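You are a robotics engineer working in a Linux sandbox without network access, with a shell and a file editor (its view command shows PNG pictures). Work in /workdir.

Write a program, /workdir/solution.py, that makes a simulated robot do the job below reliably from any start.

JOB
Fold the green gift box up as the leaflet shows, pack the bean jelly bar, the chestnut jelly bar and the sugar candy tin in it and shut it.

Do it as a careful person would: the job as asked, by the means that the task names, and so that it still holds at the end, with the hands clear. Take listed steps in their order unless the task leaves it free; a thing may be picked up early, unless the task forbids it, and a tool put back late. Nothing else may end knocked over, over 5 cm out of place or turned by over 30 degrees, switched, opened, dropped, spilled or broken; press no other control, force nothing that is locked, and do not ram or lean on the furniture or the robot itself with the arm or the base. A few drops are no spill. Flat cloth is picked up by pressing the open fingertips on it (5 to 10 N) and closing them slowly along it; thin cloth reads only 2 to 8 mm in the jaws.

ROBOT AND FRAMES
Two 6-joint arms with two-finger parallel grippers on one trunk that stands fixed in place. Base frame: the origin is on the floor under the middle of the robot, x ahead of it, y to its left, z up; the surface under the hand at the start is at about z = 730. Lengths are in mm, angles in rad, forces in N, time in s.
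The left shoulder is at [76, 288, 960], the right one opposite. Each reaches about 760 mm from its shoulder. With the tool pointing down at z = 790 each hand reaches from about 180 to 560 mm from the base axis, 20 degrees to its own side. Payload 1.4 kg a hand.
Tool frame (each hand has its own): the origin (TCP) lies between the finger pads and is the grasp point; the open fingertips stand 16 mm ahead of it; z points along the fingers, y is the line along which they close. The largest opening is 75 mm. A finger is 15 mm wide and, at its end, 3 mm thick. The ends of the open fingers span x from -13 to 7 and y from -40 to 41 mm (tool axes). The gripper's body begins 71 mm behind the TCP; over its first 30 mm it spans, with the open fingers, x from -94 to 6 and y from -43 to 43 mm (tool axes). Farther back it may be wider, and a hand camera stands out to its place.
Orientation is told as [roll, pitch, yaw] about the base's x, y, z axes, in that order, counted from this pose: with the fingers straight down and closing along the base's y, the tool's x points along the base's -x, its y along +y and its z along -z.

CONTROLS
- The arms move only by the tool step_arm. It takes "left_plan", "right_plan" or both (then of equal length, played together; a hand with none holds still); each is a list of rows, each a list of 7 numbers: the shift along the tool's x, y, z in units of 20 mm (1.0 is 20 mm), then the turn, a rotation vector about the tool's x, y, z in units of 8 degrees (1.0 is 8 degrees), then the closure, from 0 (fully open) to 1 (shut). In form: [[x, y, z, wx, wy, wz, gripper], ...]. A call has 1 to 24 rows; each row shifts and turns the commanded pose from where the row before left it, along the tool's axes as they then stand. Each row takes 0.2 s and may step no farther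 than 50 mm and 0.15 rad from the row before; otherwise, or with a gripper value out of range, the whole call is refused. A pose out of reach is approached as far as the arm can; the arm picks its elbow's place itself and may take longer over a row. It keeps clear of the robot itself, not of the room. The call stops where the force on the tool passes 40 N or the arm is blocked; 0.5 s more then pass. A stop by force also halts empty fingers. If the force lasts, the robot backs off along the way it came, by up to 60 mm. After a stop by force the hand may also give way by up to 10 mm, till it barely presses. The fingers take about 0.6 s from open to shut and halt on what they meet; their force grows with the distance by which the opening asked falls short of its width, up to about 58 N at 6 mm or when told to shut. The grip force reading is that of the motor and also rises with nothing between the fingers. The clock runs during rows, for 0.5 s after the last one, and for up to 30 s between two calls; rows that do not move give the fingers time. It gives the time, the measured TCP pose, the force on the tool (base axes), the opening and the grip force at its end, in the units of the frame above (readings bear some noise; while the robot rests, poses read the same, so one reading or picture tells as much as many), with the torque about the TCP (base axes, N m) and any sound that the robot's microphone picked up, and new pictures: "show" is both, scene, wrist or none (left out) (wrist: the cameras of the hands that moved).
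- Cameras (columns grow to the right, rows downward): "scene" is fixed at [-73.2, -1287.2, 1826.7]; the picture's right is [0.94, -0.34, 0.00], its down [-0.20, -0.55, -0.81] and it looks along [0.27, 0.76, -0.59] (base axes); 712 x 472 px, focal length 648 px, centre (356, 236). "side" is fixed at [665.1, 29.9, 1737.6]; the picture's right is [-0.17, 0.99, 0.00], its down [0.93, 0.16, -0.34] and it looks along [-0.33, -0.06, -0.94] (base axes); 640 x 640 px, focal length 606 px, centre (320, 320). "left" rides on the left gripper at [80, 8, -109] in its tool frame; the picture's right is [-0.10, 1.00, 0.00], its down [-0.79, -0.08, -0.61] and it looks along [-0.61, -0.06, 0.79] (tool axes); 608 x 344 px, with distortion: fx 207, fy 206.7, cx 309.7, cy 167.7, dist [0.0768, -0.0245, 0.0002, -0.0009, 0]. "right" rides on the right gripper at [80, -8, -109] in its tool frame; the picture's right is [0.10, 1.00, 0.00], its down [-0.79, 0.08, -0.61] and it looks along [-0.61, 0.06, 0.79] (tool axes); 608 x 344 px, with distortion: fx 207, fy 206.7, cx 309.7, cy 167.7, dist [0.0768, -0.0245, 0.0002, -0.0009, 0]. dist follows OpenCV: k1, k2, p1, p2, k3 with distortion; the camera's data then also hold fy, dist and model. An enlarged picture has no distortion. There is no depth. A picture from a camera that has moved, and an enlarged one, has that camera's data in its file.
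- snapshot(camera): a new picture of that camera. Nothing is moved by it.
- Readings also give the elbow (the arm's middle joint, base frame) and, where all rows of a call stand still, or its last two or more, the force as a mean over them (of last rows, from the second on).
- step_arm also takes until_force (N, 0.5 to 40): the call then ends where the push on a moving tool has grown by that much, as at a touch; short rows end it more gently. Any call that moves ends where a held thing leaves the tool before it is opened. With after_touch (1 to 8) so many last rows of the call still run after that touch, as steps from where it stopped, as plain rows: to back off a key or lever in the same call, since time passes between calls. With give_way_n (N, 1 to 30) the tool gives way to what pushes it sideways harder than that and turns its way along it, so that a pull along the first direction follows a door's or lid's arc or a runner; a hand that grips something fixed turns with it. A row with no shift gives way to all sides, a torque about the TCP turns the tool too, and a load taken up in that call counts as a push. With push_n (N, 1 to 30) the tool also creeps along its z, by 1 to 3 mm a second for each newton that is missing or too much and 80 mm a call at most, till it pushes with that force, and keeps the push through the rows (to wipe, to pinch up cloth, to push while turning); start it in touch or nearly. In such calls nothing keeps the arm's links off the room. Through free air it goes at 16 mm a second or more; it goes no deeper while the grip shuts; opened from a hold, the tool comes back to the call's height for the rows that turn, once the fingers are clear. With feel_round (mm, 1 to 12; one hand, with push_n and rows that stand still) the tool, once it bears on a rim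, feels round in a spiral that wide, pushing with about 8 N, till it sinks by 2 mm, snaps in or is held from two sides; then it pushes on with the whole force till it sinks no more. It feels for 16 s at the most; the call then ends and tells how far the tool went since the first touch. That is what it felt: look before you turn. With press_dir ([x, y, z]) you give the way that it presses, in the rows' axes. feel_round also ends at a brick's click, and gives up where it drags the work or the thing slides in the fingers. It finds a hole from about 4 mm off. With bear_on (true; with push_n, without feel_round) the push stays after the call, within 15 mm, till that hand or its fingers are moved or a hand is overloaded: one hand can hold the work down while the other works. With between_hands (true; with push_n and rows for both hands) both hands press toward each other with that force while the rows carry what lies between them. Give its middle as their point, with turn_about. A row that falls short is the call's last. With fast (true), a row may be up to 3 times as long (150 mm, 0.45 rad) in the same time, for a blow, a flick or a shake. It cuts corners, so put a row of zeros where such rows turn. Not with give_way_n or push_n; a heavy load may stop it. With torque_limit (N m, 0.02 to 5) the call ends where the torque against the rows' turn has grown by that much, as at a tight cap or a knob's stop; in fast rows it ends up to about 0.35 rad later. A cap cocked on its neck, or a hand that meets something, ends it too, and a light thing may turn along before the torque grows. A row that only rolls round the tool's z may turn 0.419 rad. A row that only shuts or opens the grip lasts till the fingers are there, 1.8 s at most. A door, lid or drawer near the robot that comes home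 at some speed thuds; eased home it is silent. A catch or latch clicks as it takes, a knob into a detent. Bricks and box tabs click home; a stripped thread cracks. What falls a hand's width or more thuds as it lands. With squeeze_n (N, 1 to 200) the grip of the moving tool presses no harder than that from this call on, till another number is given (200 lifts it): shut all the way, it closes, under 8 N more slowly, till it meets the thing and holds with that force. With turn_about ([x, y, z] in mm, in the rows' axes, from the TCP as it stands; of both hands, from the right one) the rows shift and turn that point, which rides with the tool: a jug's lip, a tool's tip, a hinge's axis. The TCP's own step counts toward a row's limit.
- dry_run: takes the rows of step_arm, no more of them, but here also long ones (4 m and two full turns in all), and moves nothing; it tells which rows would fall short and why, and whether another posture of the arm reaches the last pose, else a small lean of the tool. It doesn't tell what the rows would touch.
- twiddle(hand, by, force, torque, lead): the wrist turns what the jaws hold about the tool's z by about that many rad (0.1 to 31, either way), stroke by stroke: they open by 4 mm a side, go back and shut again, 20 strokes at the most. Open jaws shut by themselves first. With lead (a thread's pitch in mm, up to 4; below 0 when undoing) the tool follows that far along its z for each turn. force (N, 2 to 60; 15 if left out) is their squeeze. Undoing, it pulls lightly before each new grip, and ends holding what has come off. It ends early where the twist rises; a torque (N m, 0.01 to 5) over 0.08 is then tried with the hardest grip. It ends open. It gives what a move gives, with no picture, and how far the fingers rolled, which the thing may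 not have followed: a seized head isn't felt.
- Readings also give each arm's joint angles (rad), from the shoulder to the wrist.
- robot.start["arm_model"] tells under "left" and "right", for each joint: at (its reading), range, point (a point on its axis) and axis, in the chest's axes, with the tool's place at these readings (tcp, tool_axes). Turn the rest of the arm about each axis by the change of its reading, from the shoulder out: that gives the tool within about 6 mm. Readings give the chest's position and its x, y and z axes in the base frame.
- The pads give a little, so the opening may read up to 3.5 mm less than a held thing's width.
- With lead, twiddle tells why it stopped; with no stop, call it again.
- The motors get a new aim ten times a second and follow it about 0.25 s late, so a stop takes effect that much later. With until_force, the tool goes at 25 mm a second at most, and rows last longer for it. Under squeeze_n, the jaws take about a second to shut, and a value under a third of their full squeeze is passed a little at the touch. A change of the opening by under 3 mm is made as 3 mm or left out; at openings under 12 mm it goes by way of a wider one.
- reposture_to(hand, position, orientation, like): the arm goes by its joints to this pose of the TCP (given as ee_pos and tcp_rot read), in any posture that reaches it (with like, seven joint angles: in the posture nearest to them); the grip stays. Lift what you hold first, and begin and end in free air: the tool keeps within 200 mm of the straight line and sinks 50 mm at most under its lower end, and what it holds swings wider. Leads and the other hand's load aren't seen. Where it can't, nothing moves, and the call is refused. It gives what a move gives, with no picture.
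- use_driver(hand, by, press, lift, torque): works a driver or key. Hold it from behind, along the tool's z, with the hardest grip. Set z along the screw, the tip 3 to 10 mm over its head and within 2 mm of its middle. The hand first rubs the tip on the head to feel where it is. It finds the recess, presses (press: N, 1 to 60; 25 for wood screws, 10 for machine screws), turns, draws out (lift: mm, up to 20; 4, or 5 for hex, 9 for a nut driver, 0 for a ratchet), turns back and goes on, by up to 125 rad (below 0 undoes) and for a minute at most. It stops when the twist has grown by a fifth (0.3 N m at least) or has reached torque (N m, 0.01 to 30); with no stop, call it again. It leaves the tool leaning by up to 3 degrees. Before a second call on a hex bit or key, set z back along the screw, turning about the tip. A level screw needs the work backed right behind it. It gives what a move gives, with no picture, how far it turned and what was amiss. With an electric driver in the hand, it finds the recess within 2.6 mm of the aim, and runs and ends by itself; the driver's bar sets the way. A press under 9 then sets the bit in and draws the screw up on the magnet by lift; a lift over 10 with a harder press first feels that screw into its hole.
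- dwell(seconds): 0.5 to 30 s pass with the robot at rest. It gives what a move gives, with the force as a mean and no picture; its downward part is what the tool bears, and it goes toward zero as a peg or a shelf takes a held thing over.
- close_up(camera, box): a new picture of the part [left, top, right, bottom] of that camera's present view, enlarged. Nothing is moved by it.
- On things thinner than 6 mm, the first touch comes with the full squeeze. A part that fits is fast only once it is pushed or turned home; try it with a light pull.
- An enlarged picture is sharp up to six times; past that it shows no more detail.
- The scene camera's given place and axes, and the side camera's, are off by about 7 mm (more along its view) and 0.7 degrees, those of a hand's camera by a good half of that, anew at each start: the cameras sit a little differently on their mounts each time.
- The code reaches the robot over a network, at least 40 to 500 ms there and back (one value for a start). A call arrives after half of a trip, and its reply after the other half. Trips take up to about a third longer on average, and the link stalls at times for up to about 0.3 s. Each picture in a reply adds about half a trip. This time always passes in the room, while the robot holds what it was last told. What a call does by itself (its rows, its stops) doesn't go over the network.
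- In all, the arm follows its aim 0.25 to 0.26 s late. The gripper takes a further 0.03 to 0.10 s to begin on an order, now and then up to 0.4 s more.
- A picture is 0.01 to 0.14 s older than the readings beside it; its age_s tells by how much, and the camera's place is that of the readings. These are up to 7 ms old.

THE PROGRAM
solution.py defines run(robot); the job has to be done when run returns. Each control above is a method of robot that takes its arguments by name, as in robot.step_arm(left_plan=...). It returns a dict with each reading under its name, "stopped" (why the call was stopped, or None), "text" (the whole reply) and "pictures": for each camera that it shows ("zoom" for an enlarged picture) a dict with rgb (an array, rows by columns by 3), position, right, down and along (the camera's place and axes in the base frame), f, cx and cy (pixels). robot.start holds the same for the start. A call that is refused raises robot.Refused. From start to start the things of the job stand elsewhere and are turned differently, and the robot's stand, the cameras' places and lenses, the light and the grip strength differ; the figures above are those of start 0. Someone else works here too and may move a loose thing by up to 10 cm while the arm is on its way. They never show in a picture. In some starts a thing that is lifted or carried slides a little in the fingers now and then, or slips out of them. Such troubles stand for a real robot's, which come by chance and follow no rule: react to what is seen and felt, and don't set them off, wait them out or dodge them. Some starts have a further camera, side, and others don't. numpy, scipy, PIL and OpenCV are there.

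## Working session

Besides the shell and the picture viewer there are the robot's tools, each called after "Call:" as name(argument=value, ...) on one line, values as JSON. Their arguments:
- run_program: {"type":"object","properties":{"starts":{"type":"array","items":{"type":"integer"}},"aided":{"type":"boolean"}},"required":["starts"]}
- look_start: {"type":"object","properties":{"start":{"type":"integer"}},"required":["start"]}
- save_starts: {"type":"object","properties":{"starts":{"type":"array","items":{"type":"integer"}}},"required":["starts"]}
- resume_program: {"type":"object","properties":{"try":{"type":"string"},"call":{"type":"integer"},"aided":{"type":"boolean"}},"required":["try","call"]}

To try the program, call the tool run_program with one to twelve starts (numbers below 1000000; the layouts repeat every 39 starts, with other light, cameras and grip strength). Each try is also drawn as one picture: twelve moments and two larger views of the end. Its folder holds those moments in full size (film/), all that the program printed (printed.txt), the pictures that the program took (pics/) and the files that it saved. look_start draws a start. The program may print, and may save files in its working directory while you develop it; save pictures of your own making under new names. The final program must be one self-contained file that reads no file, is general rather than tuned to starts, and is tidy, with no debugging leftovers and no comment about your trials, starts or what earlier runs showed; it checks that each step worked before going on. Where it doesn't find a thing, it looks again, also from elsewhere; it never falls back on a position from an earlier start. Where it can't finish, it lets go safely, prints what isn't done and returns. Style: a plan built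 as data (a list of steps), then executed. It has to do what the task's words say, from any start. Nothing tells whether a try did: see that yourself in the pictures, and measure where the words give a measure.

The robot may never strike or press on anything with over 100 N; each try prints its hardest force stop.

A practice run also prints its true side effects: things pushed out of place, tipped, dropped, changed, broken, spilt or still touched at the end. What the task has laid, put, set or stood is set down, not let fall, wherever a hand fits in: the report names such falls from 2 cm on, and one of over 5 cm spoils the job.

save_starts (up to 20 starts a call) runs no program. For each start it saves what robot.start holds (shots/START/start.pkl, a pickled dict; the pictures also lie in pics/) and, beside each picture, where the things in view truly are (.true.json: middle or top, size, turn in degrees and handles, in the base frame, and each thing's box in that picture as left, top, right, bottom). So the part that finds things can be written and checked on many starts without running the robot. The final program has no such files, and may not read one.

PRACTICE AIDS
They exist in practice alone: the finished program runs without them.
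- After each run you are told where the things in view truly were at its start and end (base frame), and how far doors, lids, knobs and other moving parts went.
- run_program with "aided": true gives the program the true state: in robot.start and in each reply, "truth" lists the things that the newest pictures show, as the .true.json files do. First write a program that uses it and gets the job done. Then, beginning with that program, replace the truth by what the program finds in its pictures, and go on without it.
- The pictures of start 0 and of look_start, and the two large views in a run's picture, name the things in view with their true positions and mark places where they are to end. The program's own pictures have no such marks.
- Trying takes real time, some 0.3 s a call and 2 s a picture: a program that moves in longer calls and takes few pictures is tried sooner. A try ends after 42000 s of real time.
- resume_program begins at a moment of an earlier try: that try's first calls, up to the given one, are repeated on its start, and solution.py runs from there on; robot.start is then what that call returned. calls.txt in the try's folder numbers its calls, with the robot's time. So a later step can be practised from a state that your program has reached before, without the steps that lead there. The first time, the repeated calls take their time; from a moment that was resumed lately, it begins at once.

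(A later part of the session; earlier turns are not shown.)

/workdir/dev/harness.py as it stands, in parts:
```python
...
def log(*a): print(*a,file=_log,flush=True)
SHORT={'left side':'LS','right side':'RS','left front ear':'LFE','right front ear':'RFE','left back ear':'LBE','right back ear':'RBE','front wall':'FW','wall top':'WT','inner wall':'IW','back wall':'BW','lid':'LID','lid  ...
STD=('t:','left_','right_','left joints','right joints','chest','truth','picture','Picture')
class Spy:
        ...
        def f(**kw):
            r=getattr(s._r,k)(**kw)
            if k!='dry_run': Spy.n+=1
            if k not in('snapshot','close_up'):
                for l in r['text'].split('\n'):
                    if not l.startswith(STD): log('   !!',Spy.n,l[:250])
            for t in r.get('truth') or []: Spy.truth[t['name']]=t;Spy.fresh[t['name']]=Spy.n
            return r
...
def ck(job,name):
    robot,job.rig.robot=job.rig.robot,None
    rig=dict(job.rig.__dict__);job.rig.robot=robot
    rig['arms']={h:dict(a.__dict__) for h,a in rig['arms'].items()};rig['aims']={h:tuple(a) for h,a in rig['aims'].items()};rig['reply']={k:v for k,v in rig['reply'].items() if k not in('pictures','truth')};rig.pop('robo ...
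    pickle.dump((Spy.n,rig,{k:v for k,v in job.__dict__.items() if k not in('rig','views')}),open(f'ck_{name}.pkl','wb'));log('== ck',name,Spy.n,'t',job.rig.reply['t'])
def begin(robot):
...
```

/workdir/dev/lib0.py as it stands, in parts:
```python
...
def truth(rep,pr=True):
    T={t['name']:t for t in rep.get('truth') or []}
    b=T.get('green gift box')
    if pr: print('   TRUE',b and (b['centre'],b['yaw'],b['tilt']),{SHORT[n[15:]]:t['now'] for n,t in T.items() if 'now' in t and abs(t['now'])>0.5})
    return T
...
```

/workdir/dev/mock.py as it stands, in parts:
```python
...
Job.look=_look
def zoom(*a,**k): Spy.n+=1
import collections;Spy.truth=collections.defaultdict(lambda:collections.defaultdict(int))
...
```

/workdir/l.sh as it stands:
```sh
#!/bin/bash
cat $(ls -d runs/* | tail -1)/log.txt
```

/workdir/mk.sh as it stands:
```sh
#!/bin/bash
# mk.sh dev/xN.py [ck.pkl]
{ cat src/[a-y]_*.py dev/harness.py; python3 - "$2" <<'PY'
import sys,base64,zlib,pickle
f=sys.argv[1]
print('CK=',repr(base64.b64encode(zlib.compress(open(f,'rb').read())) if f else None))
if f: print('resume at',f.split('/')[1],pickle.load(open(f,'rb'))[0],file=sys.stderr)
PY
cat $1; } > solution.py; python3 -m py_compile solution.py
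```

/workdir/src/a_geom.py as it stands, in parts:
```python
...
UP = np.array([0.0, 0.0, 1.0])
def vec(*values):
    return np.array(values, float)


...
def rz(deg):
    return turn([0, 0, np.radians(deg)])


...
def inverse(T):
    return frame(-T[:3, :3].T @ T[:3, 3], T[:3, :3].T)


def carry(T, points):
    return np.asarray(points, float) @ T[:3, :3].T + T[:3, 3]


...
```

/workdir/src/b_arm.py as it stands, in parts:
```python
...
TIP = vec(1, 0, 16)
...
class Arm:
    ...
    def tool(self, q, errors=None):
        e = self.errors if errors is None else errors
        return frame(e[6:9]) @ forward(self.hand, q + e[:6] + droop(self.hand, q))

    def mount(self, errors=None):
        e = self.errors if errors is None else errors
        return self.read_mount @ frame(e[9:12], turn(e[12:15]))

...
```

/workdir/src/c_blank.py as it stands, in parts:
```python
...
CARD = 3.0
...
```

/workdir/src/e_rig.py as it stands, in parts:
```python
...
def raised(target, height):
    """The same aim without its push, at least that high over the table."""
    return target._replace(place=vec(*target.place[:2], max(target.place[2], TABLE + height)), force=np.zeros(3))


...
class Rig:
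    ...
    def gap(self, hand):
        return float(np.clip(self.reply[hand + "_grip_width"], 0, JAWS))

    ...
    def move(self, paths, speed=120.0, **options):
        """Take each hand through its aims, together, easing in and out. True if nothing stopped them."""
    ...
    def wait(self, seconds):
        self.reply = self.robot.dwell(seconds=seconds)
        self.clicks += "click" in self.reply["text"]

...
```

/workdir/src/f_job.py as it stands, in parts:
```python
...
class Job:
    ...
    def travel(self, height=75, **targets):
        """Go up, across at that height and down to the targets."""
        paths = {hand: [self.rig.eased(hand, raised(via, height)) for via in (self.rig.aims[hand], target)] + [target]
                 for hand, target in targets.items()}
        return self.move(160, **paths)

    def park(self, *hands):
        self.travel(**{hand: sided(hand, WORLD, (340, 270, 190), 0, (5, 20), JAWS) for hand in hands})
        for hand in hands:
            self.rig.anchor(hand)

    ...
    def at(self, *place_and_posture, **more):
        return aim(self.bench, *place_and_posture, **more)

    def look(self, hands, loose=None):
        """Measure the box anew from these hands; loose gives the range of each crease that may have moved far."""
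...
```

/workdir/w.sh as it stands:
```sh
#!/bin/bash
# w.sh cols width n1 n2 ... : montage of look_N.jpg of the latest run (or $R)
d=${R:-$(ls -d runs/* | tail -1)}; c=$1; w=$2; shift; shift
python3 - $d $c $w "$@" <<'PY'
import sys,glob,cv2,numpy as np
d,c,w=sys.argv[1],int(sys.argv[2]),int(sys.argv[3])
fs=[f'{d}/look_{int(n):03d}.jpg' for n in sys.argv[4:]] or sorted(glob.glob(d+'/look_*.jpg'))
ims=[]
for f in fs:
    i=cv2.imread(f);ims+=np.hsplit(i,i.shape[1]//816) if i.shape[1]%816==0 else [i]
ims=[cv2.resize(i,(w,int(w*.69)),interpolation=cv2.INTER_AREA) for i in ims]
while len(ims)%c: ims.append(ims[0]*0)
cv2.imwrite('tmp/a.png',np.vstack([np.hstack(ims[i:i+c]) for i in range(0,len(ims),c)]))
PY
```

```bash
cd /workdir && cat >> dev/harness.py <<'E'
def peek(job,cam,at,half=14):
    """close-up by a hand camera of a bench point"""
    rig=job.rig;T=rig.tool(cam)@rig.arms[cam].mount();p=carry(inverse(T),carry(job.bench,at));n=p[:2]/p[2];r2=n@n
    uv=n*(1+.0768*r2-.0245*r2*r2)*207+(309.7,167.7);k=max(half*207/p[2],16)
    r=rig.robot.close_up(camera=cam,box=[int(max(0,uv[0]-k*1.45)),int(max(0,uv[1]-k)),int(min(608,uv[0]+k*1.45)),int(min(344,uv[1]+k))])
    im=r['pictures']['zoom']['rgb'][...,::-1].copy();im=(255*(im/255.)**.6).astype(np.uint8);cv2.putText(im,str(Spy.n),(10,30),0,1,(255,0,255),2);cv2.imwrite(f'look_{Spy.n:03d}.jpg',im)
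ang=lambda n:Spy.truth['green gift box '+n]['now']
E
sed -i 's/^def zoom(\*a,\*\*k): Spy.n+=1/def zoom(*a,**k): Spy.n+=1\npeek=zoom/' dev/mock.py
cat > dev/x7.py <<'E'
def run(robot):
    job=begin(robot);rig=job.rig;h='left';name='left side';d=1
    job.park('right')
    job.travel(30,left=job.at((130,40,30),-90,(7,0),72,finger=1));job.look([h])
    job.travel(60,right=job.at((118,-85,10),90,(0,-42),75))
    def trial(pitch,sq,N,t0,pics):
        out=lambda x,z,lean,f:job.at((x,40,z),-90,(lean,pitch),72,(f[0],0,f[1]),1)
        inn=lambda x,lean,gap:job.at((x,40,3),-90,(lean,pitch),gap,(0,0,-N),-1)
        job.move(50,left=[out(128,8,7,(0,0)),out(128,0,7,(0,-2))])
        job.move(15,left=[out(122,0,6,(-1.,-2)),out(122,0,3.4,(-.7,-2)),inn(50,t0,72)])
        if pics: peek(job,'right',(121,40,7))
        a=inn(50,t0,72)._replace(gap=0);rig.aims[h]=a
        job.move(15,dict(squeeze_n=sq),left=[a,a,a]);res=[(rig.gap(h),rig.reply.get('left_grip_force'))]
        if pics: peek(job,'right',(121,40,7))
        for ts in ((2,1.5,1,0,-1),(-2,-3,-4),(-4,)*20):
            job.move(15,dict(show='wrist'),left=[inn(50,t,72)._replace(gap=0) for t in ts]);res.append((ang(name),rig.gap(h)))
            if pics and len(ts)<9: peek(job,'right',(121,40,7))
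        if pics>1:
            for t in (-8,-12,-16,-20):
                job.move(15,left=[inn(50,t+k,72)._replace(gap=0) for k in (3,2,1,0)]);peek(job,'right',(119,40,7-t*.9));res.append((ang(name),rig.gap(h)))
        log('V2',pitch,sq,N,t0,res)
        a=rig.aims[h]._replace(gap=75);rig.aims[h]=a
        job.move(60,dict(squeeze_n=200),left=[a,a,a._replace(force=vec(0,0,0)),raised(a,20)]);job.look([h])
    trial(0,7,16,3,1)
    for t in ((0,7,16,1.8),(0,7,16,1.2),(0,5,16,3),(0,10,24,3),(6,7,16,3),(6,7,16,1.8),(6,7,16,1.2),(-5,7,16,3),(-5,7,16,1.8),(-5,7,16,1.2)): trial(*t,0)
    trial(0,7,16,3,2)
E
./mk.sh dev/x7.py runs/022_start17/ck_placed.pkl && python3 dev/mock.py
```

```text
call 71 {'hands': 11}
call 72 {'hands': 16}
call 73 {'hands': 20}
call 78 {'hands': 17}
call 80 {'hands': 14}
call 82 {'hands': 14}
call 83 {'hands': 10}
call 85 {'hands': 16}
call 86 {'hands': 20}
call 89 {'hands': 17}
call 90 {'hands': 14}
call 91 {'hands': 14}
call 92 {'hands': 10}
call 94 {'hands': 16}
call 95 {'hands': 19}
call 96 {'hands': 20}
call 97 {'hands': 20}
call 98 {'hands': 17}
call 99 {'hands': 14}
call 100 {'hands': 14}
call 101 {'hands': 10}
call 103 {'hands': 16}
call 104 {'hands': 20}
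call 107 {'hands': 17}
call 108 {'hands': 14}
call 109 {'hands': 14}
call 110 {'hands': 10}
call 112 {'hands': 16}
call 113 {'hands': 20}
call 116 {'hands': 17}
call 117 {'hands': 14}
call 118 {'hands': 14}
call 119 {'hands': 10}
call 121 {'hands': 16}
call 148 {'hands': 14}
call 149 {'hands': 16}
call 150 {'hands': 16}
call 151 {'hands': 16}
call 152 {'hands': 16}
call 153 {'hands': 15}
call 154 {'hands': 15}
call 155 {'hands': 4}
call 157 {'hands': 14}
call 158 {'hands': 16}
call 159 {'hands': 16}
call 160 {'hands': 16}
call 161 {'hands': 16}
call 162 {'hands': 15}
call 163 {'hands': 15}
call 164 {'hands': 4}
call 166 {'hands': 14}
call 167 {'hands': 16}
call 168 {'hands': 16}
call 169 {'hands': 16}
call 170 {'hands': 16}
call 171 {'hands': 15}
call 172 {'hands': 15}
call 173 {'hands': 4}
call 175 {'hands': 16}
call 176 {'hands': 20}
call 181 {'hands': 17}
call 183 {'hands': 14}
call 185 {'hands': 14}
call 186 {'hands': 11}
call 188 {'hands': 11}
call 190 {'hands': 11}
call 192 {'hands': 10}
call 194 {'hands': 10}
mock ok t=472resume at 022_start17 67
```

Call:
resume_program(try="022_start17", call=67, aided=true)

```text
start 17: the program ran to its end; ended at 549 s after 128 calls; force stops 0; side effects: none; picture: runs/025_start17/film.png
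truly, at the start (base frame, mm): green gift box middle [393.0, 41.0, 731.0], turned -78.0 degrees; bean jelly bar middle [400.0, 340.0, 739.0], turned -83.0 degrees; green gift box inside top [394.0, 41.0, 733.0], turned -78.0 degrees; chestnut jelly bar middle [511.0, 240.0, 739.0], turned -125.0 degrees; sugar candy tin middle [324.0, -154.0, 739.0], turned -108.0 degrees; green gift box inner wall middle [268.0, 15.0, 731.0], turned to -0.0 degrees (shut 90.0, open 0.0); green gift box wall top middle [291.0, 20.0, 731.0], turned to -0.0 degrees (shut 90.0, open 0.0); green gift box front wall middle [315.0, 25.0, 731.0], turned to -0.0 degrees (shut 90.0, open 0.0); green gift box right front ear middle [333.0, -75.0, 731.0], turned to -0.0 degrees (shut 90.0, open 0.0); green gift box left side middle [372.0, 141.0, 731.0], turned to 0.0 degrees (shut 90.0, open 0.0); green gift box left back ear middle [450.0, 157.0, 731.0], turned to 0.0 degrees (shut 90.0, open 0.0); green gift box left front ear middle [293.0, 124.0, 731.0], turned to -0.0 degrees (shut 90.0, open 0.0); green gift box right side middle [413.0, -59.0, 731.0], turned to 0.0 degrees (shut 90.0, open 0.0); green gift box left lid wing middle [528.0, 162.0, 731.0], turned to 0.0 degrees (shut 90.0, open 0.0); green gift box back wall middle [471.0, 57.0, 731.0], turned to -0.0 degrees (shut 90.0, open 0.0); green gift box right back ear middle [491.0, -43.0, 731.0], turned to 0.0 degrees (shut 90.0, open 0.0)
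truly, at the end (base frame, mm): green gift box middle [290.0, 44.0, 732.0], turned -155.0 degrees; bean jelly bar middle [400.0, 340.0, 739.0], turned -83.0 degrees; green gift box inside top [290.0, 43.0, 733.0], turned -155.0 degrees; chestnut jelly bar middle [511.0, 240.0, 739.0], turned -125.0 degrees; sugar candy tin middle [294.0, -194.0, 739.0], turned -109.0 degrees; green gift box left lid wing middle [439.0, -59.0, 732.0], turned to 0.1 degrees (shut 90.0, open 0.0); green gift box left front ear middle [348.0, 161.0, 732.0], turned to 0.1 degrees (shut 90.0, open 0.0); green gift box left side middle [382.0, 88.0, 732.0], turned to -0.0 degrees (shut 90.0, open 0.0); green gift box left back ear middle [415.0, 16.0, 732.0], turned to 0.1 degrees (shut 90.0, open 0.0); green gift box front wall middle [256.0, 117.0, 732.0], turned to 0.0 degrees (shut 90.0, open 0.0); green gift box wall top middle [246.0, 138.0, 732.0], turned to -0.0 degrees (shut 90.0, open 0.0); green gift box inner wall middle [236.0, 160.0, 732.0], turned to 0.0 degrees (shut 90.0, open 0.0); green gift box back wall middle [323.0, -28.0, 732.0], turned to -0.0 degrees (shut 90.0, open 0.0); green gift box lid middle [355.0, -95.0, 731.0], turned to 0.0 degrees (shut 90.0, open 0.0); green gift box right front ear middle [163.0, 75.0, 732.0], turned to -0.0 degrees (shut 90.0, open 0.0); green gift box right side middle [197.0, 1.0, 732.0], turned to 0.0 degrees (shut 90.0, open 0.0)
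truly, parts that move: green gift box inner wall turns from 90 (shut) to 0 (open) degrees: -0 at the start, -0 to -0 on the way, 0 at the end; green gift box wall top turns from 90 (shut) to 0 (open) degrees: -0 at the start, -0 to -0 on the way, -0 at the end; green gift box front wall turns from 90 (shut) to 0 (open) degrees: -0 at the start, -0 to -0 on the way, 0 at the end; green gift box right front ear turns from 90 (shut) to 0 (open) degrees: -0 at the start, -0 to -0 on the way, -0 at the end; green gift box left side turns from 90 (shut) to 0 (open) degrees: 0 at the start, -0.1 to 0 on the way, -0 at the end; green gift box left back ear turns from 90 (shut) to 0 (open) degrees: 0 at the start, 0 to 0.1 on the way, 0.1 at the end; green gift box left front ear turns from 90 (shut) to 0 (open) degrees: -0 at the start, -0 to 0.1 on the way, 0.1 at the end; green gift box right side turns from 90 (shut) to 0 (open) degrees: 0 at the start, 0 to 0 on the way, 0 at the end
```

```bash
cd /workdir && ./l.sh | grep -v look | cut -c1-220; ls $(ls -d runs/* | tail -1)/look*
```

```text
V2 0 7 16 3 [(0.0, 0.5), (-0.0, 0.0), (-0.0, 0.0), (-0.0, 0.0)]
V2 0 7 16 1.8 [(0.0, 0.0), (-0.0, 0.0), (-0.0, 0.0), (-0.0, 0.0)]
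V2 0 7 16 1.2 [(0.0, 0.3), (-0.0, 0.0), (-0.0, 0.0), (-0.0, 0.0)]
V2 0 5 16 3 [(0.0, 0.0), (0.0, 0.0), (0.0, 0.0), (0.0, 0.0)]
V2 0 10 24 3 [(0.0, 29.2), (-0.0, 0.0), (-0.0, 0.0), (-0.0, 0.0)]
V2 6 7 16 3 [(0.0, 14.3), (0.0, 0.0), (0.0, 0.0), (0.0, 0.0)]
V2 6 7 16 1.8 [(0.0, 19.4), (0.0, 0.0), (0.0, 0.0), (0.0, 0.0)]
V2 6 7 16 1.2 [(0.0, 11.0), (0.0, 0.0), (0.0, 0.0), (0.0, 0.0)]
V2 -5 7 16 3 [(0.0, 6.4), (-0.0, 0.0), (-0.0, 0.0), (-0.0, 0.0)]
V2 -5 7 16 1.8 [(0.9, 0.1), (-0.0, 0.9), (-0.0, 0.9), (-0.0, 0.9)]
V2 -5 7 16 1.2 [(0.0, 13.2), (-0.0, 0.0), (-0.0, 0.0), (-0.0, 0.0)]
V2 0 7 16 3 [(0.0, 19.7), (-0.0, 0.0), (-0.0, 0.0), (-0.0, 0.0), (-0.0, 0.0), (-0.0, 0.0), (-0.0, 0.0), (-0.0, 0.0)]
runs/025_start17/look_070.jpg
runs/025_start17/look_075.jpg
runs/025_start17/look_077.jpg
runs/025_start17/look_079.jpg
runs/025_start17/look_081.jpg
runs/025_start17/look_084.jpg
runs/025_start17/look_093.jpg
runs/025_start17/look_102.jpg
runs/025_start17/look_111.jpg
runs/025_start17/look_120.jpg
runs/025_start17/look_129.jpg
runs/025_start17/look_138.jpg
runs/025_start17/look_147.jpg
runs/025_start17/look_156.jpg
runs/025_start17/look_165.jpg
runs/025_start17/look_174.jpg
runs/025_start17/look_178.jpg
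runs/025_start17/look_180.jpg
runs/025_start17/look_182.jpg
runs/025_start17/look_184.jpg
runs/025_start17/look_187.jpg
runs/025_start17/look_189.jpg
runs/025_start17/look_191.jpg
runs/025_start17/look_193.jpg
runs/025_start17/look_195.jpg
```

```bash
cd /workdir && ./l.sh | grep look | cut -c1-120 | head -5; ./w.sh 2 560 70 75 77 178
```

```text
  look 70 hit 175/10 box [373.8  77.8 729.9] [ -0.1  -0.1 -86.1] ([388.0, 79.0, 732.0], -86.0, 0) 
  look 84 hit 142/7 box [323.8  71.9 730. ] [ -0.   -0.  -76.7] ([338.0, 72.0, 732.0], -76.0, 0) 
  look 93 hit 183/8 box [316.9  68.5 730. ] [ -0.    0.  -75.1] ([331.0, 68.0, 732.0], -75.0, 0) 
  look 102 hit 184/8 box [311.4  66.6 730. ] [  0.    0.  -74.1] ([326.0, 66.0, 732.0], -74.0, 0) 
  look 111 hit 183/10 box [305.4  63.3 730. ] [ -0.    0.  -72.7] ([320.0, 63.0, 732.0], -72.0, 0) LS-3(0) LBE3(0)
```

View /workdir/tmp/a.png

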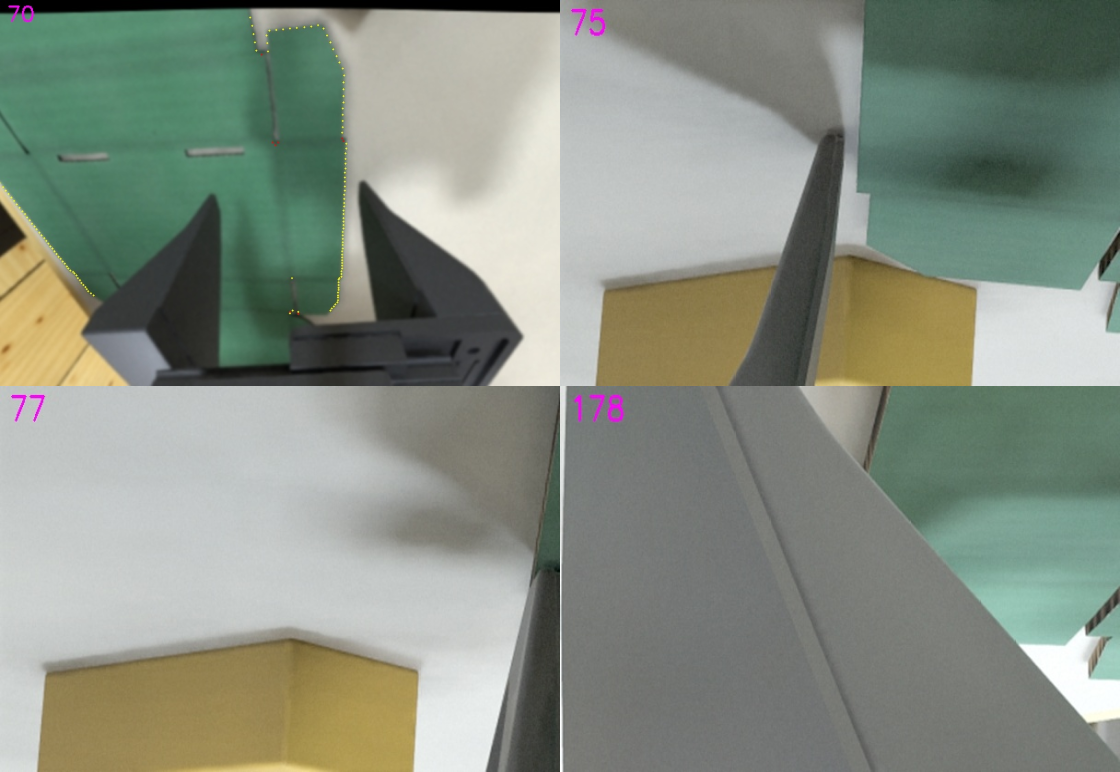

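```bash
cd /workdir && sed -i 's/(118,-85,10),90,(0,-42)/(118,-135,10),90,(0,-42)/' dev/x7.py && ./mk.sh dev/x7.py runs/022_start17/ck_placed.pkl && python3 dev/mock.py; sed -n 70,80p runs/025_start17/calls.txt | cut -c1-400
```

```text
mock ok t=472
70 145.4 s snapshot
71 150.5 s step_arm
72 152.7 s step_arm
73 156.8 s step_arm
74 161.0 s step_arm
75 161.3 s close_up
76 168.2 s step_arm
77 168.4 s close_up
78 171.0 s step_arm
79 171.4 s close_up
80 173.4 s step_armresume at 022_start17 67
```

Call:
resume_program(try="022_start17", call=67, aided=true)

```text
start 17: the program ran to its end; ended at 559 s after 128 calls; force stops 0; side effects: none; picture: runs/026_start17/film.png
truly, at the start (base frame, mm): green gift box middle [393.0, 41.0, 731.0], turned -78.0 degrees; bean jelly bar middle [400.0, 340.0, 739.0], turned -83.0 degrees; green gift box inside top [394.0, 41.0, 733.0], turned -78.0 degrees; chestnut jelly bar middle [511.0, 240.0, 739.0], turned -125.0 degrees; sugar candy tin middle [324.0, -154.0, 739.0], turned -108.0 degrees; green gift box inner wall middle [268.0, 15.0, 731.0], turned to -0.0 degrees (shut 90.0, open 0.0); green gift box wall top middle [291.0, 20.0, 731.0], turned to -0.0 degrees (shut 90.0, open 0.0); green gift box front wall middle [315.0, 25.0, 731.0], turned to -0.0 degrees (shut 90.0, open 0.0); green gift box right front ear middle [333.0, -75.0, 731.0], turned to -0.0 degrees (shut 90.0, open 0.0); green gift box left side middle [372.0, 141.0, 731.0], turned to 0.0 degrees (shut 90.0, open 0.0); green gift box left back ear middle [450.0, 157.0, 731.0], turned to 0.0 degrees (shut 90.0, open 0.0); green gift box left front ear middle [293.0, 124.0, 731.0], turned to -0.0 degrees (shut 90.0,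 open 0.0); green gift box right side middle [413.0, -59.0, 731.0], turned to 0.0 degrees (shut 90.0, open 0.0); green gift box left lid wing middle [528.0, 162.0, 731.0], turned to 0.0 degrees (shut 90.0, open 0.0); green gift box back wall middle [471.0, 57.0, 731.0], turned to -0.0 degrees (shut 90.0, open 0.0); green gift box right back ear middle [491.0, -43.0, 731.0], turned to 0.0 degrees (shut 90.0, open 0.0)
truly, at the end (base frame, mm): green gift box middle [300.0, 41.0, 732.0], turned -159.0 degrees; bean jelly bar middle [400.0, 340.0, 739.0], turned -83.0 degrees; green gift box inside top [301.0, 40.0, 733.0], turned -159.0 degrees; chestnut jelly bar middle [514.0, 240.0, 739.0], turned -124.0 degrees; sugar candy tin middle [289.0, -198.0, 739.0], turned -108.0 degrees; green gift box left side middle [396.0, 78.0, 732.0], turned to 0.0 degrees (shut 90.0, open 0.0); green gift box left lid wing middle [442.0, -72.0, 732.0], turned to 0.1 degrees (shut 90.0, open 0.0); green gift box left front ear middle [366.0, 154.0, 732.0], turned to 0.1 degrees (shut 90.0, open 0.0); green gift box left back ear middle [424.0, 4.0, 732.0], turned to 0.4 degrees (shut 90.0, open 0.0); green gift box front wall middle [271.0, 116.0, 732.0], turned to 0.0 degrees (shut 90.0, open 0.0); green gift box wall top middle [263.0, 138.0, 732.0], turned to -0.0 degrees (shut 90.0, open 0.0); green gift box lid middle [356.0, -103.0, 731.0], turned to -0.0 degrees (shut 90.0, open 0.0); green gift box lid flap middle [381.0, -168.0, 732.0], turned to 0.0 degrees (shut 90.0, open 0.0); green gift box back wall middle [329.0, -33.0, 732.0], turned to 0.0 degrees (shut 90.0, open 0.0); green gift box inner wall middle [254.0, 160.0, 732.0], turned to 0.0 degrees (shut 90.0,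 open 0.0); green gift box right side middle [205.0, 4.0, 732.0], turned to 0.1 degrees (shut 90.0, open 0.0)
truly, parts that move: green gift box inner wall turns from 90 (shut) to 0 (open) degrees: -0 at the start, -0 to -0 on the way, 0 at the end; green gift box wall top turns from 90 (shut) to 0 (open) degrees: -0 at the start, -0 to -0 on the way, -0 at the end; green gift box front wall turns from 90 (shut) to 0 (open) degrees: -0 at the start, -0 to 0.2 on the way, 0 at the end; green gift box right front ear turns from 90 (shut) to 0 (open) degrees: -0 at the start, -0 to 0.1 on the way, 0.1 at the end; green gift box left side turns from 90 (shut) to 0 (open) degrees: 0 at the start, -0.1 to 10.8 on the way, 0 at the end; green gift box left back ear turns from 90 (shut) to 0 (open) degrees: 0 at the start, 0 to 0.4 on the way, 0.4 at the end; green gift box left front ear turns from 90 (shut) to 0 (open) degrees: -0 at the start, -0 to 0.1 on the way, 0.1 at the end; green gift box right side turns from 90 (shut) to 0 (open) degrees: 0 at the start, 0 to 0.1 on the way, 0.1 at the end
```

```bash
cd /workdir && ./l.sh | grep -v look | cut -c1-220; ./w.sh 3 440 178 180 182 184 187 189 191 193 195; python3 -c "
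import cv2;i=cv2.imread('/workdir/tmp/a.png');cv2.imwrite('/workdir/tmp/a.png',i[::-1,::-1])"
```

```text
V2 0 7 16 3 [(69.7, 10.3), (5.9, 69.5), (10.8, 69.2), (10.8, 69.2)]
V2 0 7 16 1.8 [(67.5, 8.1), (4.2, 67.3), (0.2, 48.2), (0.2, 0.0)]
V2 0 7 16 1.2 [(69.8, 4.8), (-0.0, 43.8), (0.0, 16.5), (0.1, 0.0)]
V2 0 5 16 3 [(71.2, 4.0), (5.6, 66.6), (9.9, 66.3), (9.9, 66.2)]
   !! 116 stops so far: 1
   !! 116 stopped in row 8 (left hand): the arm was blocked (hand on something outside); the commanded pose is now the measured one
   !! 117 stops so far: 1
   !! 118 stops so far: 1
V2 0 10 24 3 [(69.4, 7.9), (0.5, 65.3), (0.0, 11.7), (0.3, 0.0)]
   !! 119 stops so far: 1
   !! 121 stops so far: 1
   !! 122 stops so far: 1
   !! 123 stops so far: 1
   !! 124 stops so far: 1
   !! 125 stops so far: 1
   !! 126 stops so far: 1
   !! 127 stops so far: 1
V2 6 7 16 3 [(64.0, 11.3), (6.5, 63.8), (9.4, 63.4), (9.4, 63.4)]
   !! 128 stops so far: 1
   !! 130 stops so far: 1
   !! 131 stops so far: 1
   !! 132 stops so far: 1
   !! 133 stops so far: 1
   !! 134 stops so far: 1
   !! 135 stops so far: 1
   !! 136 stops so far: 1
V2 6 7 16 1.8 [(64.1, 6.4), (0.7, 47.5), (0.0, 17.6), (0.0, 0.0)]
   !! 137 stops so far: 1
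   !! 139 stops so far: 1
   !! 140 stops so far: 1
   !! 141 stops so far: 1
   !! 142 stops so far: 1
   !! 143 stops so far: 1
   !! 144 stops so far: 1
   !! 145 stops so far: 1
V2 6 7 16 1.2 [(64.4, 7.7), (0.0, 47.8), (0.0, 14.8), (0.0, 0.0)]
   !! 146 stops so far: 1
   !! 148 stops so far: 1
   !! 149 stops so far: 1
   !! 150 stops so far: 1
   !! 151 stops so far: 1
   !! 152 stops so far: 1
   !! 153 stops so far: 1
   !! 154 stops so far: 1
V2 -5 7 16 3 [(67.9, 8.3), (4.7, 67.6), (9.2, 67.3), (9.2, 67.3)]
   !! 155 stops so far: 1
   !! 157 stops so far: 1
   !! 158 stops so far: 1
   !! 159 stops so far: 1
   !! 160 stops so far: 1
   !! 161 stops so far: 1
   !! 162 stops so far: 1
   !! 163 stops so far: 1
V2 -5 7 16 1.8 [(0.0, 5.1), (-0.0, 0.0), (-0.0, 0.0), (-0.0, 0.0)]
   !! 164 stops so far: 1
   !! 166 stops so far: 1
   !! 167 stops so far: 1
   !! 168 stops so far: 1
   !! 169 stops so far: 1
   !! 170 stops so far: 1
   !! 171 stops so far: 1
   !! 172 stops so far: 1
V2 -5 7 16 1.2 [(0.0, 2.0), (-0.0, 0.0), (-0.0, 0.0), (-0.0, 0.0)]
   !! 173 stops so far: 1
   !! 175 stops so far: 1
   !! 176 stops so far: 1
   !! 177 stops so far: 1
   !! 179 stops so far: 1
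   !! 181 stops so far: 1
   !! 183 stops so far: 1
   !! 185 stops so far: 1
   !! 186 stops so far: 1
   !! 188 stops so far: 1
   !! 190 stops so far: 1
   !! 192 stops so far: 1
V2 0 7 16 3 [(0.0, 46.6), (-0.0, 0.0), (-0.0, 0.0), (-0.0, 0.0), (-0.0, 0.0), (-0.0, 0.0), (-0.0, 0.0), (-0.0, 0.0)]
   !! 194 stops so far: 1
```

View /workdir/tmp/a.png

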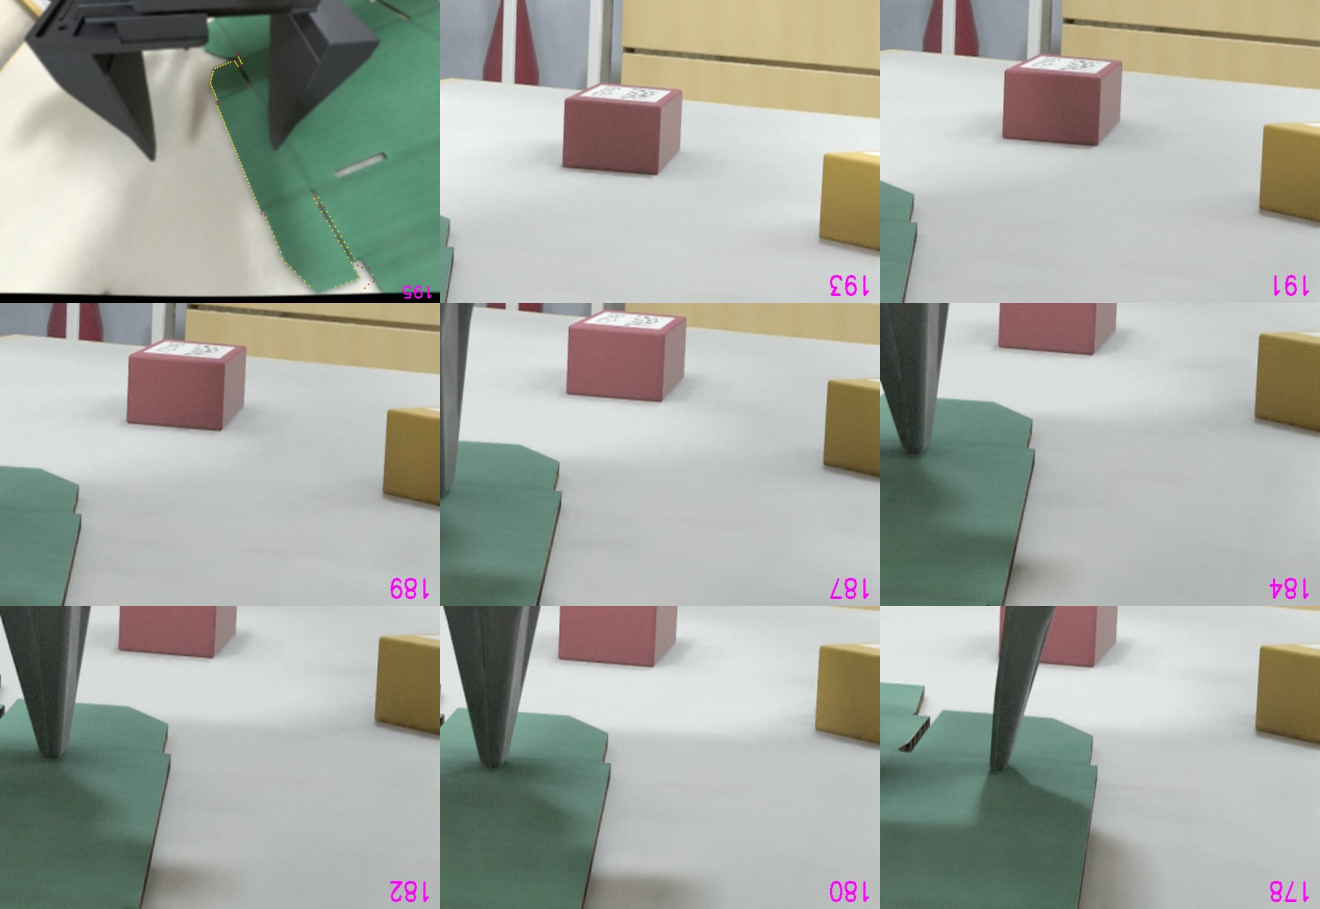

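```bash
cd /workdir && sed -i "s/^STD=('t:',/STD=('t:','stops so far',/" dev/harness.py && python3 -c "
import cv2,numpy as np
ims=[cv2.imread(f'runs/026_start17/look_0{n}.jpg')[::-1,::-1] for n in (75,77,79,81)]
h,w=ims[0].shape[:2]
cv2.imwrite('tmp/a.png',np.hstack([cv2.resize(i[h//4:h*7//8,w*3//10:w*7//10],None,fx=1.7,fy=1.7,interpolation=cv2.INTER_CUBIC) for i in ims]))"
```

```text
(no output)
```

View /workdir/tmp/a.png

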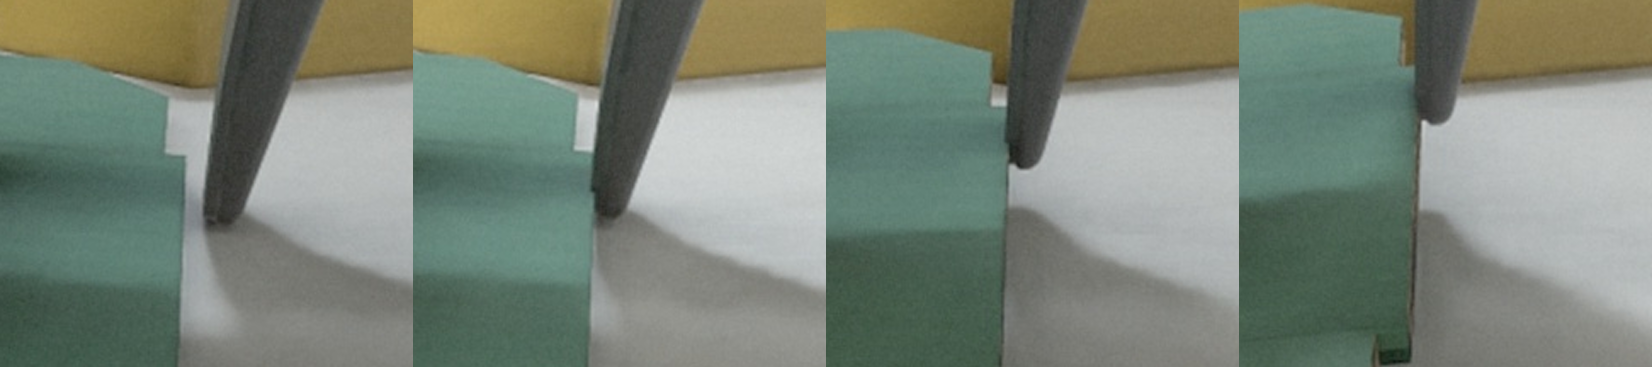

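```bash
cd /workdir
cat > dev/x8.py <<'E'
def stroke(job,hand,name,hinge,outward,yaw,L,t0,t1,r,S,N=16,hold=0):
    rig=job.rig;out=vec(*outward,0);f=np.sign(rz(yaw)[:,1]@out);hinge=vec(*hinge,0);res=[]
    def tell(t):
        a=rig.aims[hand];I=inverse(job.bench);T=I@rig.tool(hand);tip=carry(T,TIP+(0,-f*rig.gap(hand)/2,0))-hinge
        res.append('%s: A%.0f g%.0f/%.0f D%.0f t%.1f f%.0f'%(t,ang(name),rig.gap(hand),2*abs(a.point[1]),-tip@out,np.degrees(np.arcsin(T[:3,2]@out)),rig.reply.get(hand+'_grip_force',0)))
    e=L*np.cos(np.radians(t0))+(2 if t0<6 else 5);D=75-e;depth=min(L*np.sin(np.radians(t0)),L-r)
    def inner(tilt,gap,cmd,push,dx=0,dz=0): return job.at(hinge+(dx-D)*out+(CARD+dz)*UP,yaw,-tilt*out[:2],gap,-push*UP,-f)._replace(gap=float(np.clip(cmd,0,75)))
    def geo(th):
        c,s=np.cos(np.radians(th)),np.sin(np.radians(th))
        P=lambda q:complex(D+q*c+1.5*s,q*s-1.5-1.5*c)
        E=P(L);tilt=np.degrees(np.angle(E)-np.arcsin(min(1,depth/abs(E))))
        if th-90>tilt: return np.degrees(np.angle(P(L-depth))),abs(P(L-depth))
        return tilt,np.sqrt(abs(E)**2-depth**2)
    tilt,g=geo(t0);first=tilt-1.1
    job.travel(60,**{hand:inner(first,75,75,0,4,8)})
    job.move(20,**{hand:[inner(first,75,75,0,4,.5),inner(first,75,75,0,0,-.5),inner(first,75,75,N)]});tell('down')
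    W=dict(squeeze_n=S,show='wrist')
    if not hold:
        rig.aims[hand]=rig.aims[hand]._replace(gap=0)
        job.move(40,W,**{hand:[inner(t,g,0,N) for t in np.arange(first,tilt+1.6,.2 if t0<6 else .5)]});tell('bite')
    else: job.move(40,W,**{hand:[inner(tilt,g,g-1,N)]});tell('bite')
    ths=np.linspace(t0+3,t1,int((t1-t0)/(1.6 if t0<6 else 3.5)))
    for part in np.array_split(ths,4):
        job.move(40,W,**{hand:[inner(*geo(th),geo(th)[1]-1 if hold else 0,N) for th in part]});tell('%.0f'%part[-1])
    if hold: rig.wait(hold);zoom(job);tell('held')
    tilt,g=geo(min(t1,105));g=min(75,g+30)
    job.move(40,**{hand:[inner(tilt,g,g,N/2),inner(5,g,g,0),inner(5,g,g,0,0,50)]})
    log(name,'from %.0f S%d'%(t0,S),' | '.join(res))
    job.look([hand],{name:(0,120)})
def fold(job,hand,name,hinge,outward,yaw,L,over,S):
    for k in range(5):
        t0=max(0,ang(name)) if type(job.rig.robot._r).__name__!='Mock' else (0,13,39)[k]
        if t0>28: return stroke(job,hand,name,hinge,outward,yaw,L,t0,over,22,16,18,6)
        stroke(job,hand,name,hinge,outward,yaw,L,t0,36 if t0<6 else 80,22,S if t0<6 else 7)
def run(robot):
    job=begin(robot);rig=job.rig
    job.park('right');job.look(['left'])
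    fold(job,'left','right side',(-81.5,10),(-1,0),-90,41.2,135,5)
    fold(job,'left','left side',(81.5,10),(1,0),-90,41.2,135,6)
    job.park('left');ck(job,'sides');job.travel(right=job.at((0,-170,90),0,(0,0),75));job.look(['right'])
    fold(job,'right','right lid wing',(-77,-170),(-1,0),90,33,168,5)
    fold(job,'right','left lid wing',(77,-170),(1,0),90,33,168,7)
    fold(job,'right','lid flap',(0,-208.7),(0,-1),0,32.6,168,6)
E
./mk.sh dev/x8.py runs/022_start17/ck_placed.pkl && python3 dev/mock.py
```

```text
mock ok t=527resume at 022_start17 67
```

Call:
resume_program(try="022_start17", call=67, aided=true)

```text
start 17: the program ran to its end; ended at 793 s after 230 calls; force stops 0; side effects: none; picture: runs/027_start17/film.png
truly, at the start (base frame, mm): green gift box middle [393.0, 41.0, 731.0], turned -78.0 degrees; bean jelly bar middle [400.0, 340.0, 739.0], turned -83.0 degrees; green gift box inside top [394.0, 41.0, 733.0], turned -78.0 degrees; chestnut jelly bar middle [511.0, 240.0, 739.0], turned -125.0 degrees; sugar candy tin middle [324.0, -154.0, 739.0], turned -108.0 degrees; green gift box inner wall middle [268.0, 15.0, 731.0], turned to -0.0 degrees (shut 90.0, open 0.0); green gift box wall top middle [291.0, 20.0, 731.0], turned to -0.0 degrees (shut 90.0, open 0.0); green gift box front wall middle [315.0, 25.0, 731.0], turned to -0.0 degrees (shut 90.0, open 0.0); green gift box right front ear middle [333.0, -75.0, 731.0], turned to -0.0 degrees (shut 90.0, open 0.0); green gift box left side middle [372.0, 141.0, 731.0], turned to 0.0 degrees (shut 90.0, open 0.0); green gift box left back ear middle [450.0, 157.0, 731.0], turned to 0.0 degrees (shut 90.0, open 0.0); green gift box left front ear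 middle [293.0, 124.0, 731.0], turned to -0.0 degrees (shut 90.0, open 0.0); green gift box right side middle [413.0, -59.0, 731.0], turned to 0.0 degrees (shut 90.0, open 0.0); green gift box left lid wing middle [528.0, 162.0, 731.0], turned to 0.0 degrees (shut 90.0, open 0.0); green gift box back wall middle [471.0, 57.0, 731.0], turned to -0.0 degrees (shut 90.0, open 0.0); green gift box right back ear middle [491.0, -43.0, 731.0], turned to 0.0 degrees (shut 90.0, open 0.0)
truly, at the end (base frame, mm): green gift box middle [413.0, 118.0, 732.0], turned -172.0 degrees; bean jelly bar middle [400.0, 340.0, 739.0], turned -83.0 degrees; green gift box inside top [413.0, 116.0, 733.0], turned -172.0 degrees; chestnut jelly bar middle [537.0, 266.0, 739.0], turned -125.0 degrees; sugar candy tin middle [310.0, -159.0, 739.0], turned -108.0 degrees; green gift box lid flap middle [444.0, -101.0, 741.0], turned to 35.1 degrees (shut 90.0, open 0.0); green gift box lid middle [435.0, -35.0, 732.0], turned to 0.0 degrees (shut 90.0, open 0.0); green gift box left lid wing middle [526.0, -24.0, 732.0], turned to 0.5 degrees (shut 90.0, open 0.0); green gift box right lid wing middle [344.0, -50.0, 732.0], turned to 0.5 degrees (shut 90.0, open 0.0); green gift box back wall middle [424.0, 39.0, 732.0], turned to -0.0 degrees (shut 90.0, open 0.0); green gift box right back ear middle [323.0, 25.0, 736.0], turned to 0.1 degrees (shut 90.0, open 0.0); green gift box left back ear middle [525.0, 54.0, 732.0], turned to 0.1 degrees (shut 90.0, open 0.0); green gift box inner wall middle [395.0, 244.0, 732.0], turned to 0.0 degrees (shut 90.0, open 0.0); green gift box wall top middle [398.0, 220.0, 731.0], turned to 0.0 degrees (shut 90.0, open 0.0); green gift box front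 wall middle [401.0, 197.0, 732.0], turned to -0.0 degrees (shut 90.0, open 0.0); green gift box right front ear middle [301.0, 184.0, 736.0], turned to -0.0 degrees (shut 90.0, open 0.0)
truly, parts that move: green gift box inner wall turns from 90 (shut) to 0 (open) degrees: -0 at the start, -0 to -0 on the way, 0 at the end; green gift box wall top turns from 90 (shut) to 0 (open) degrees: -0 at the start, -0 to -0 on the way, 0 at the end; green gift box front wall turns from 90 (shut) to 0 (open) degrees: -0 at the start, -0 to 0.3 on the way, -0 at the end; green gift box right front ear turns from 90 (shut) to 0 (open) degrees: -0 at the start, -0 to -0 on the way, -0 at the end; green gift box left side turns from 90 (shut) to 0 (open) degrees: 0 at the start, -0.1 to 11.2 on the way, 0.3 at the end; green gift box left back ear turns from 90 (shut) to 0 (open) degrees: 0 at the start, 0 to 0.1 on the way, 0.1 at the end; green gift box left front ear turns from 90 (shut) to 0 (open) degrees: -0 at the start, -0 to 0.1 on the way, 0.1 at the end; green gift box right side turns from 90 (shut) to 0 (open) degrees: 0 at the start, 0 to 30.6 on the way, 11.3 at the end
```

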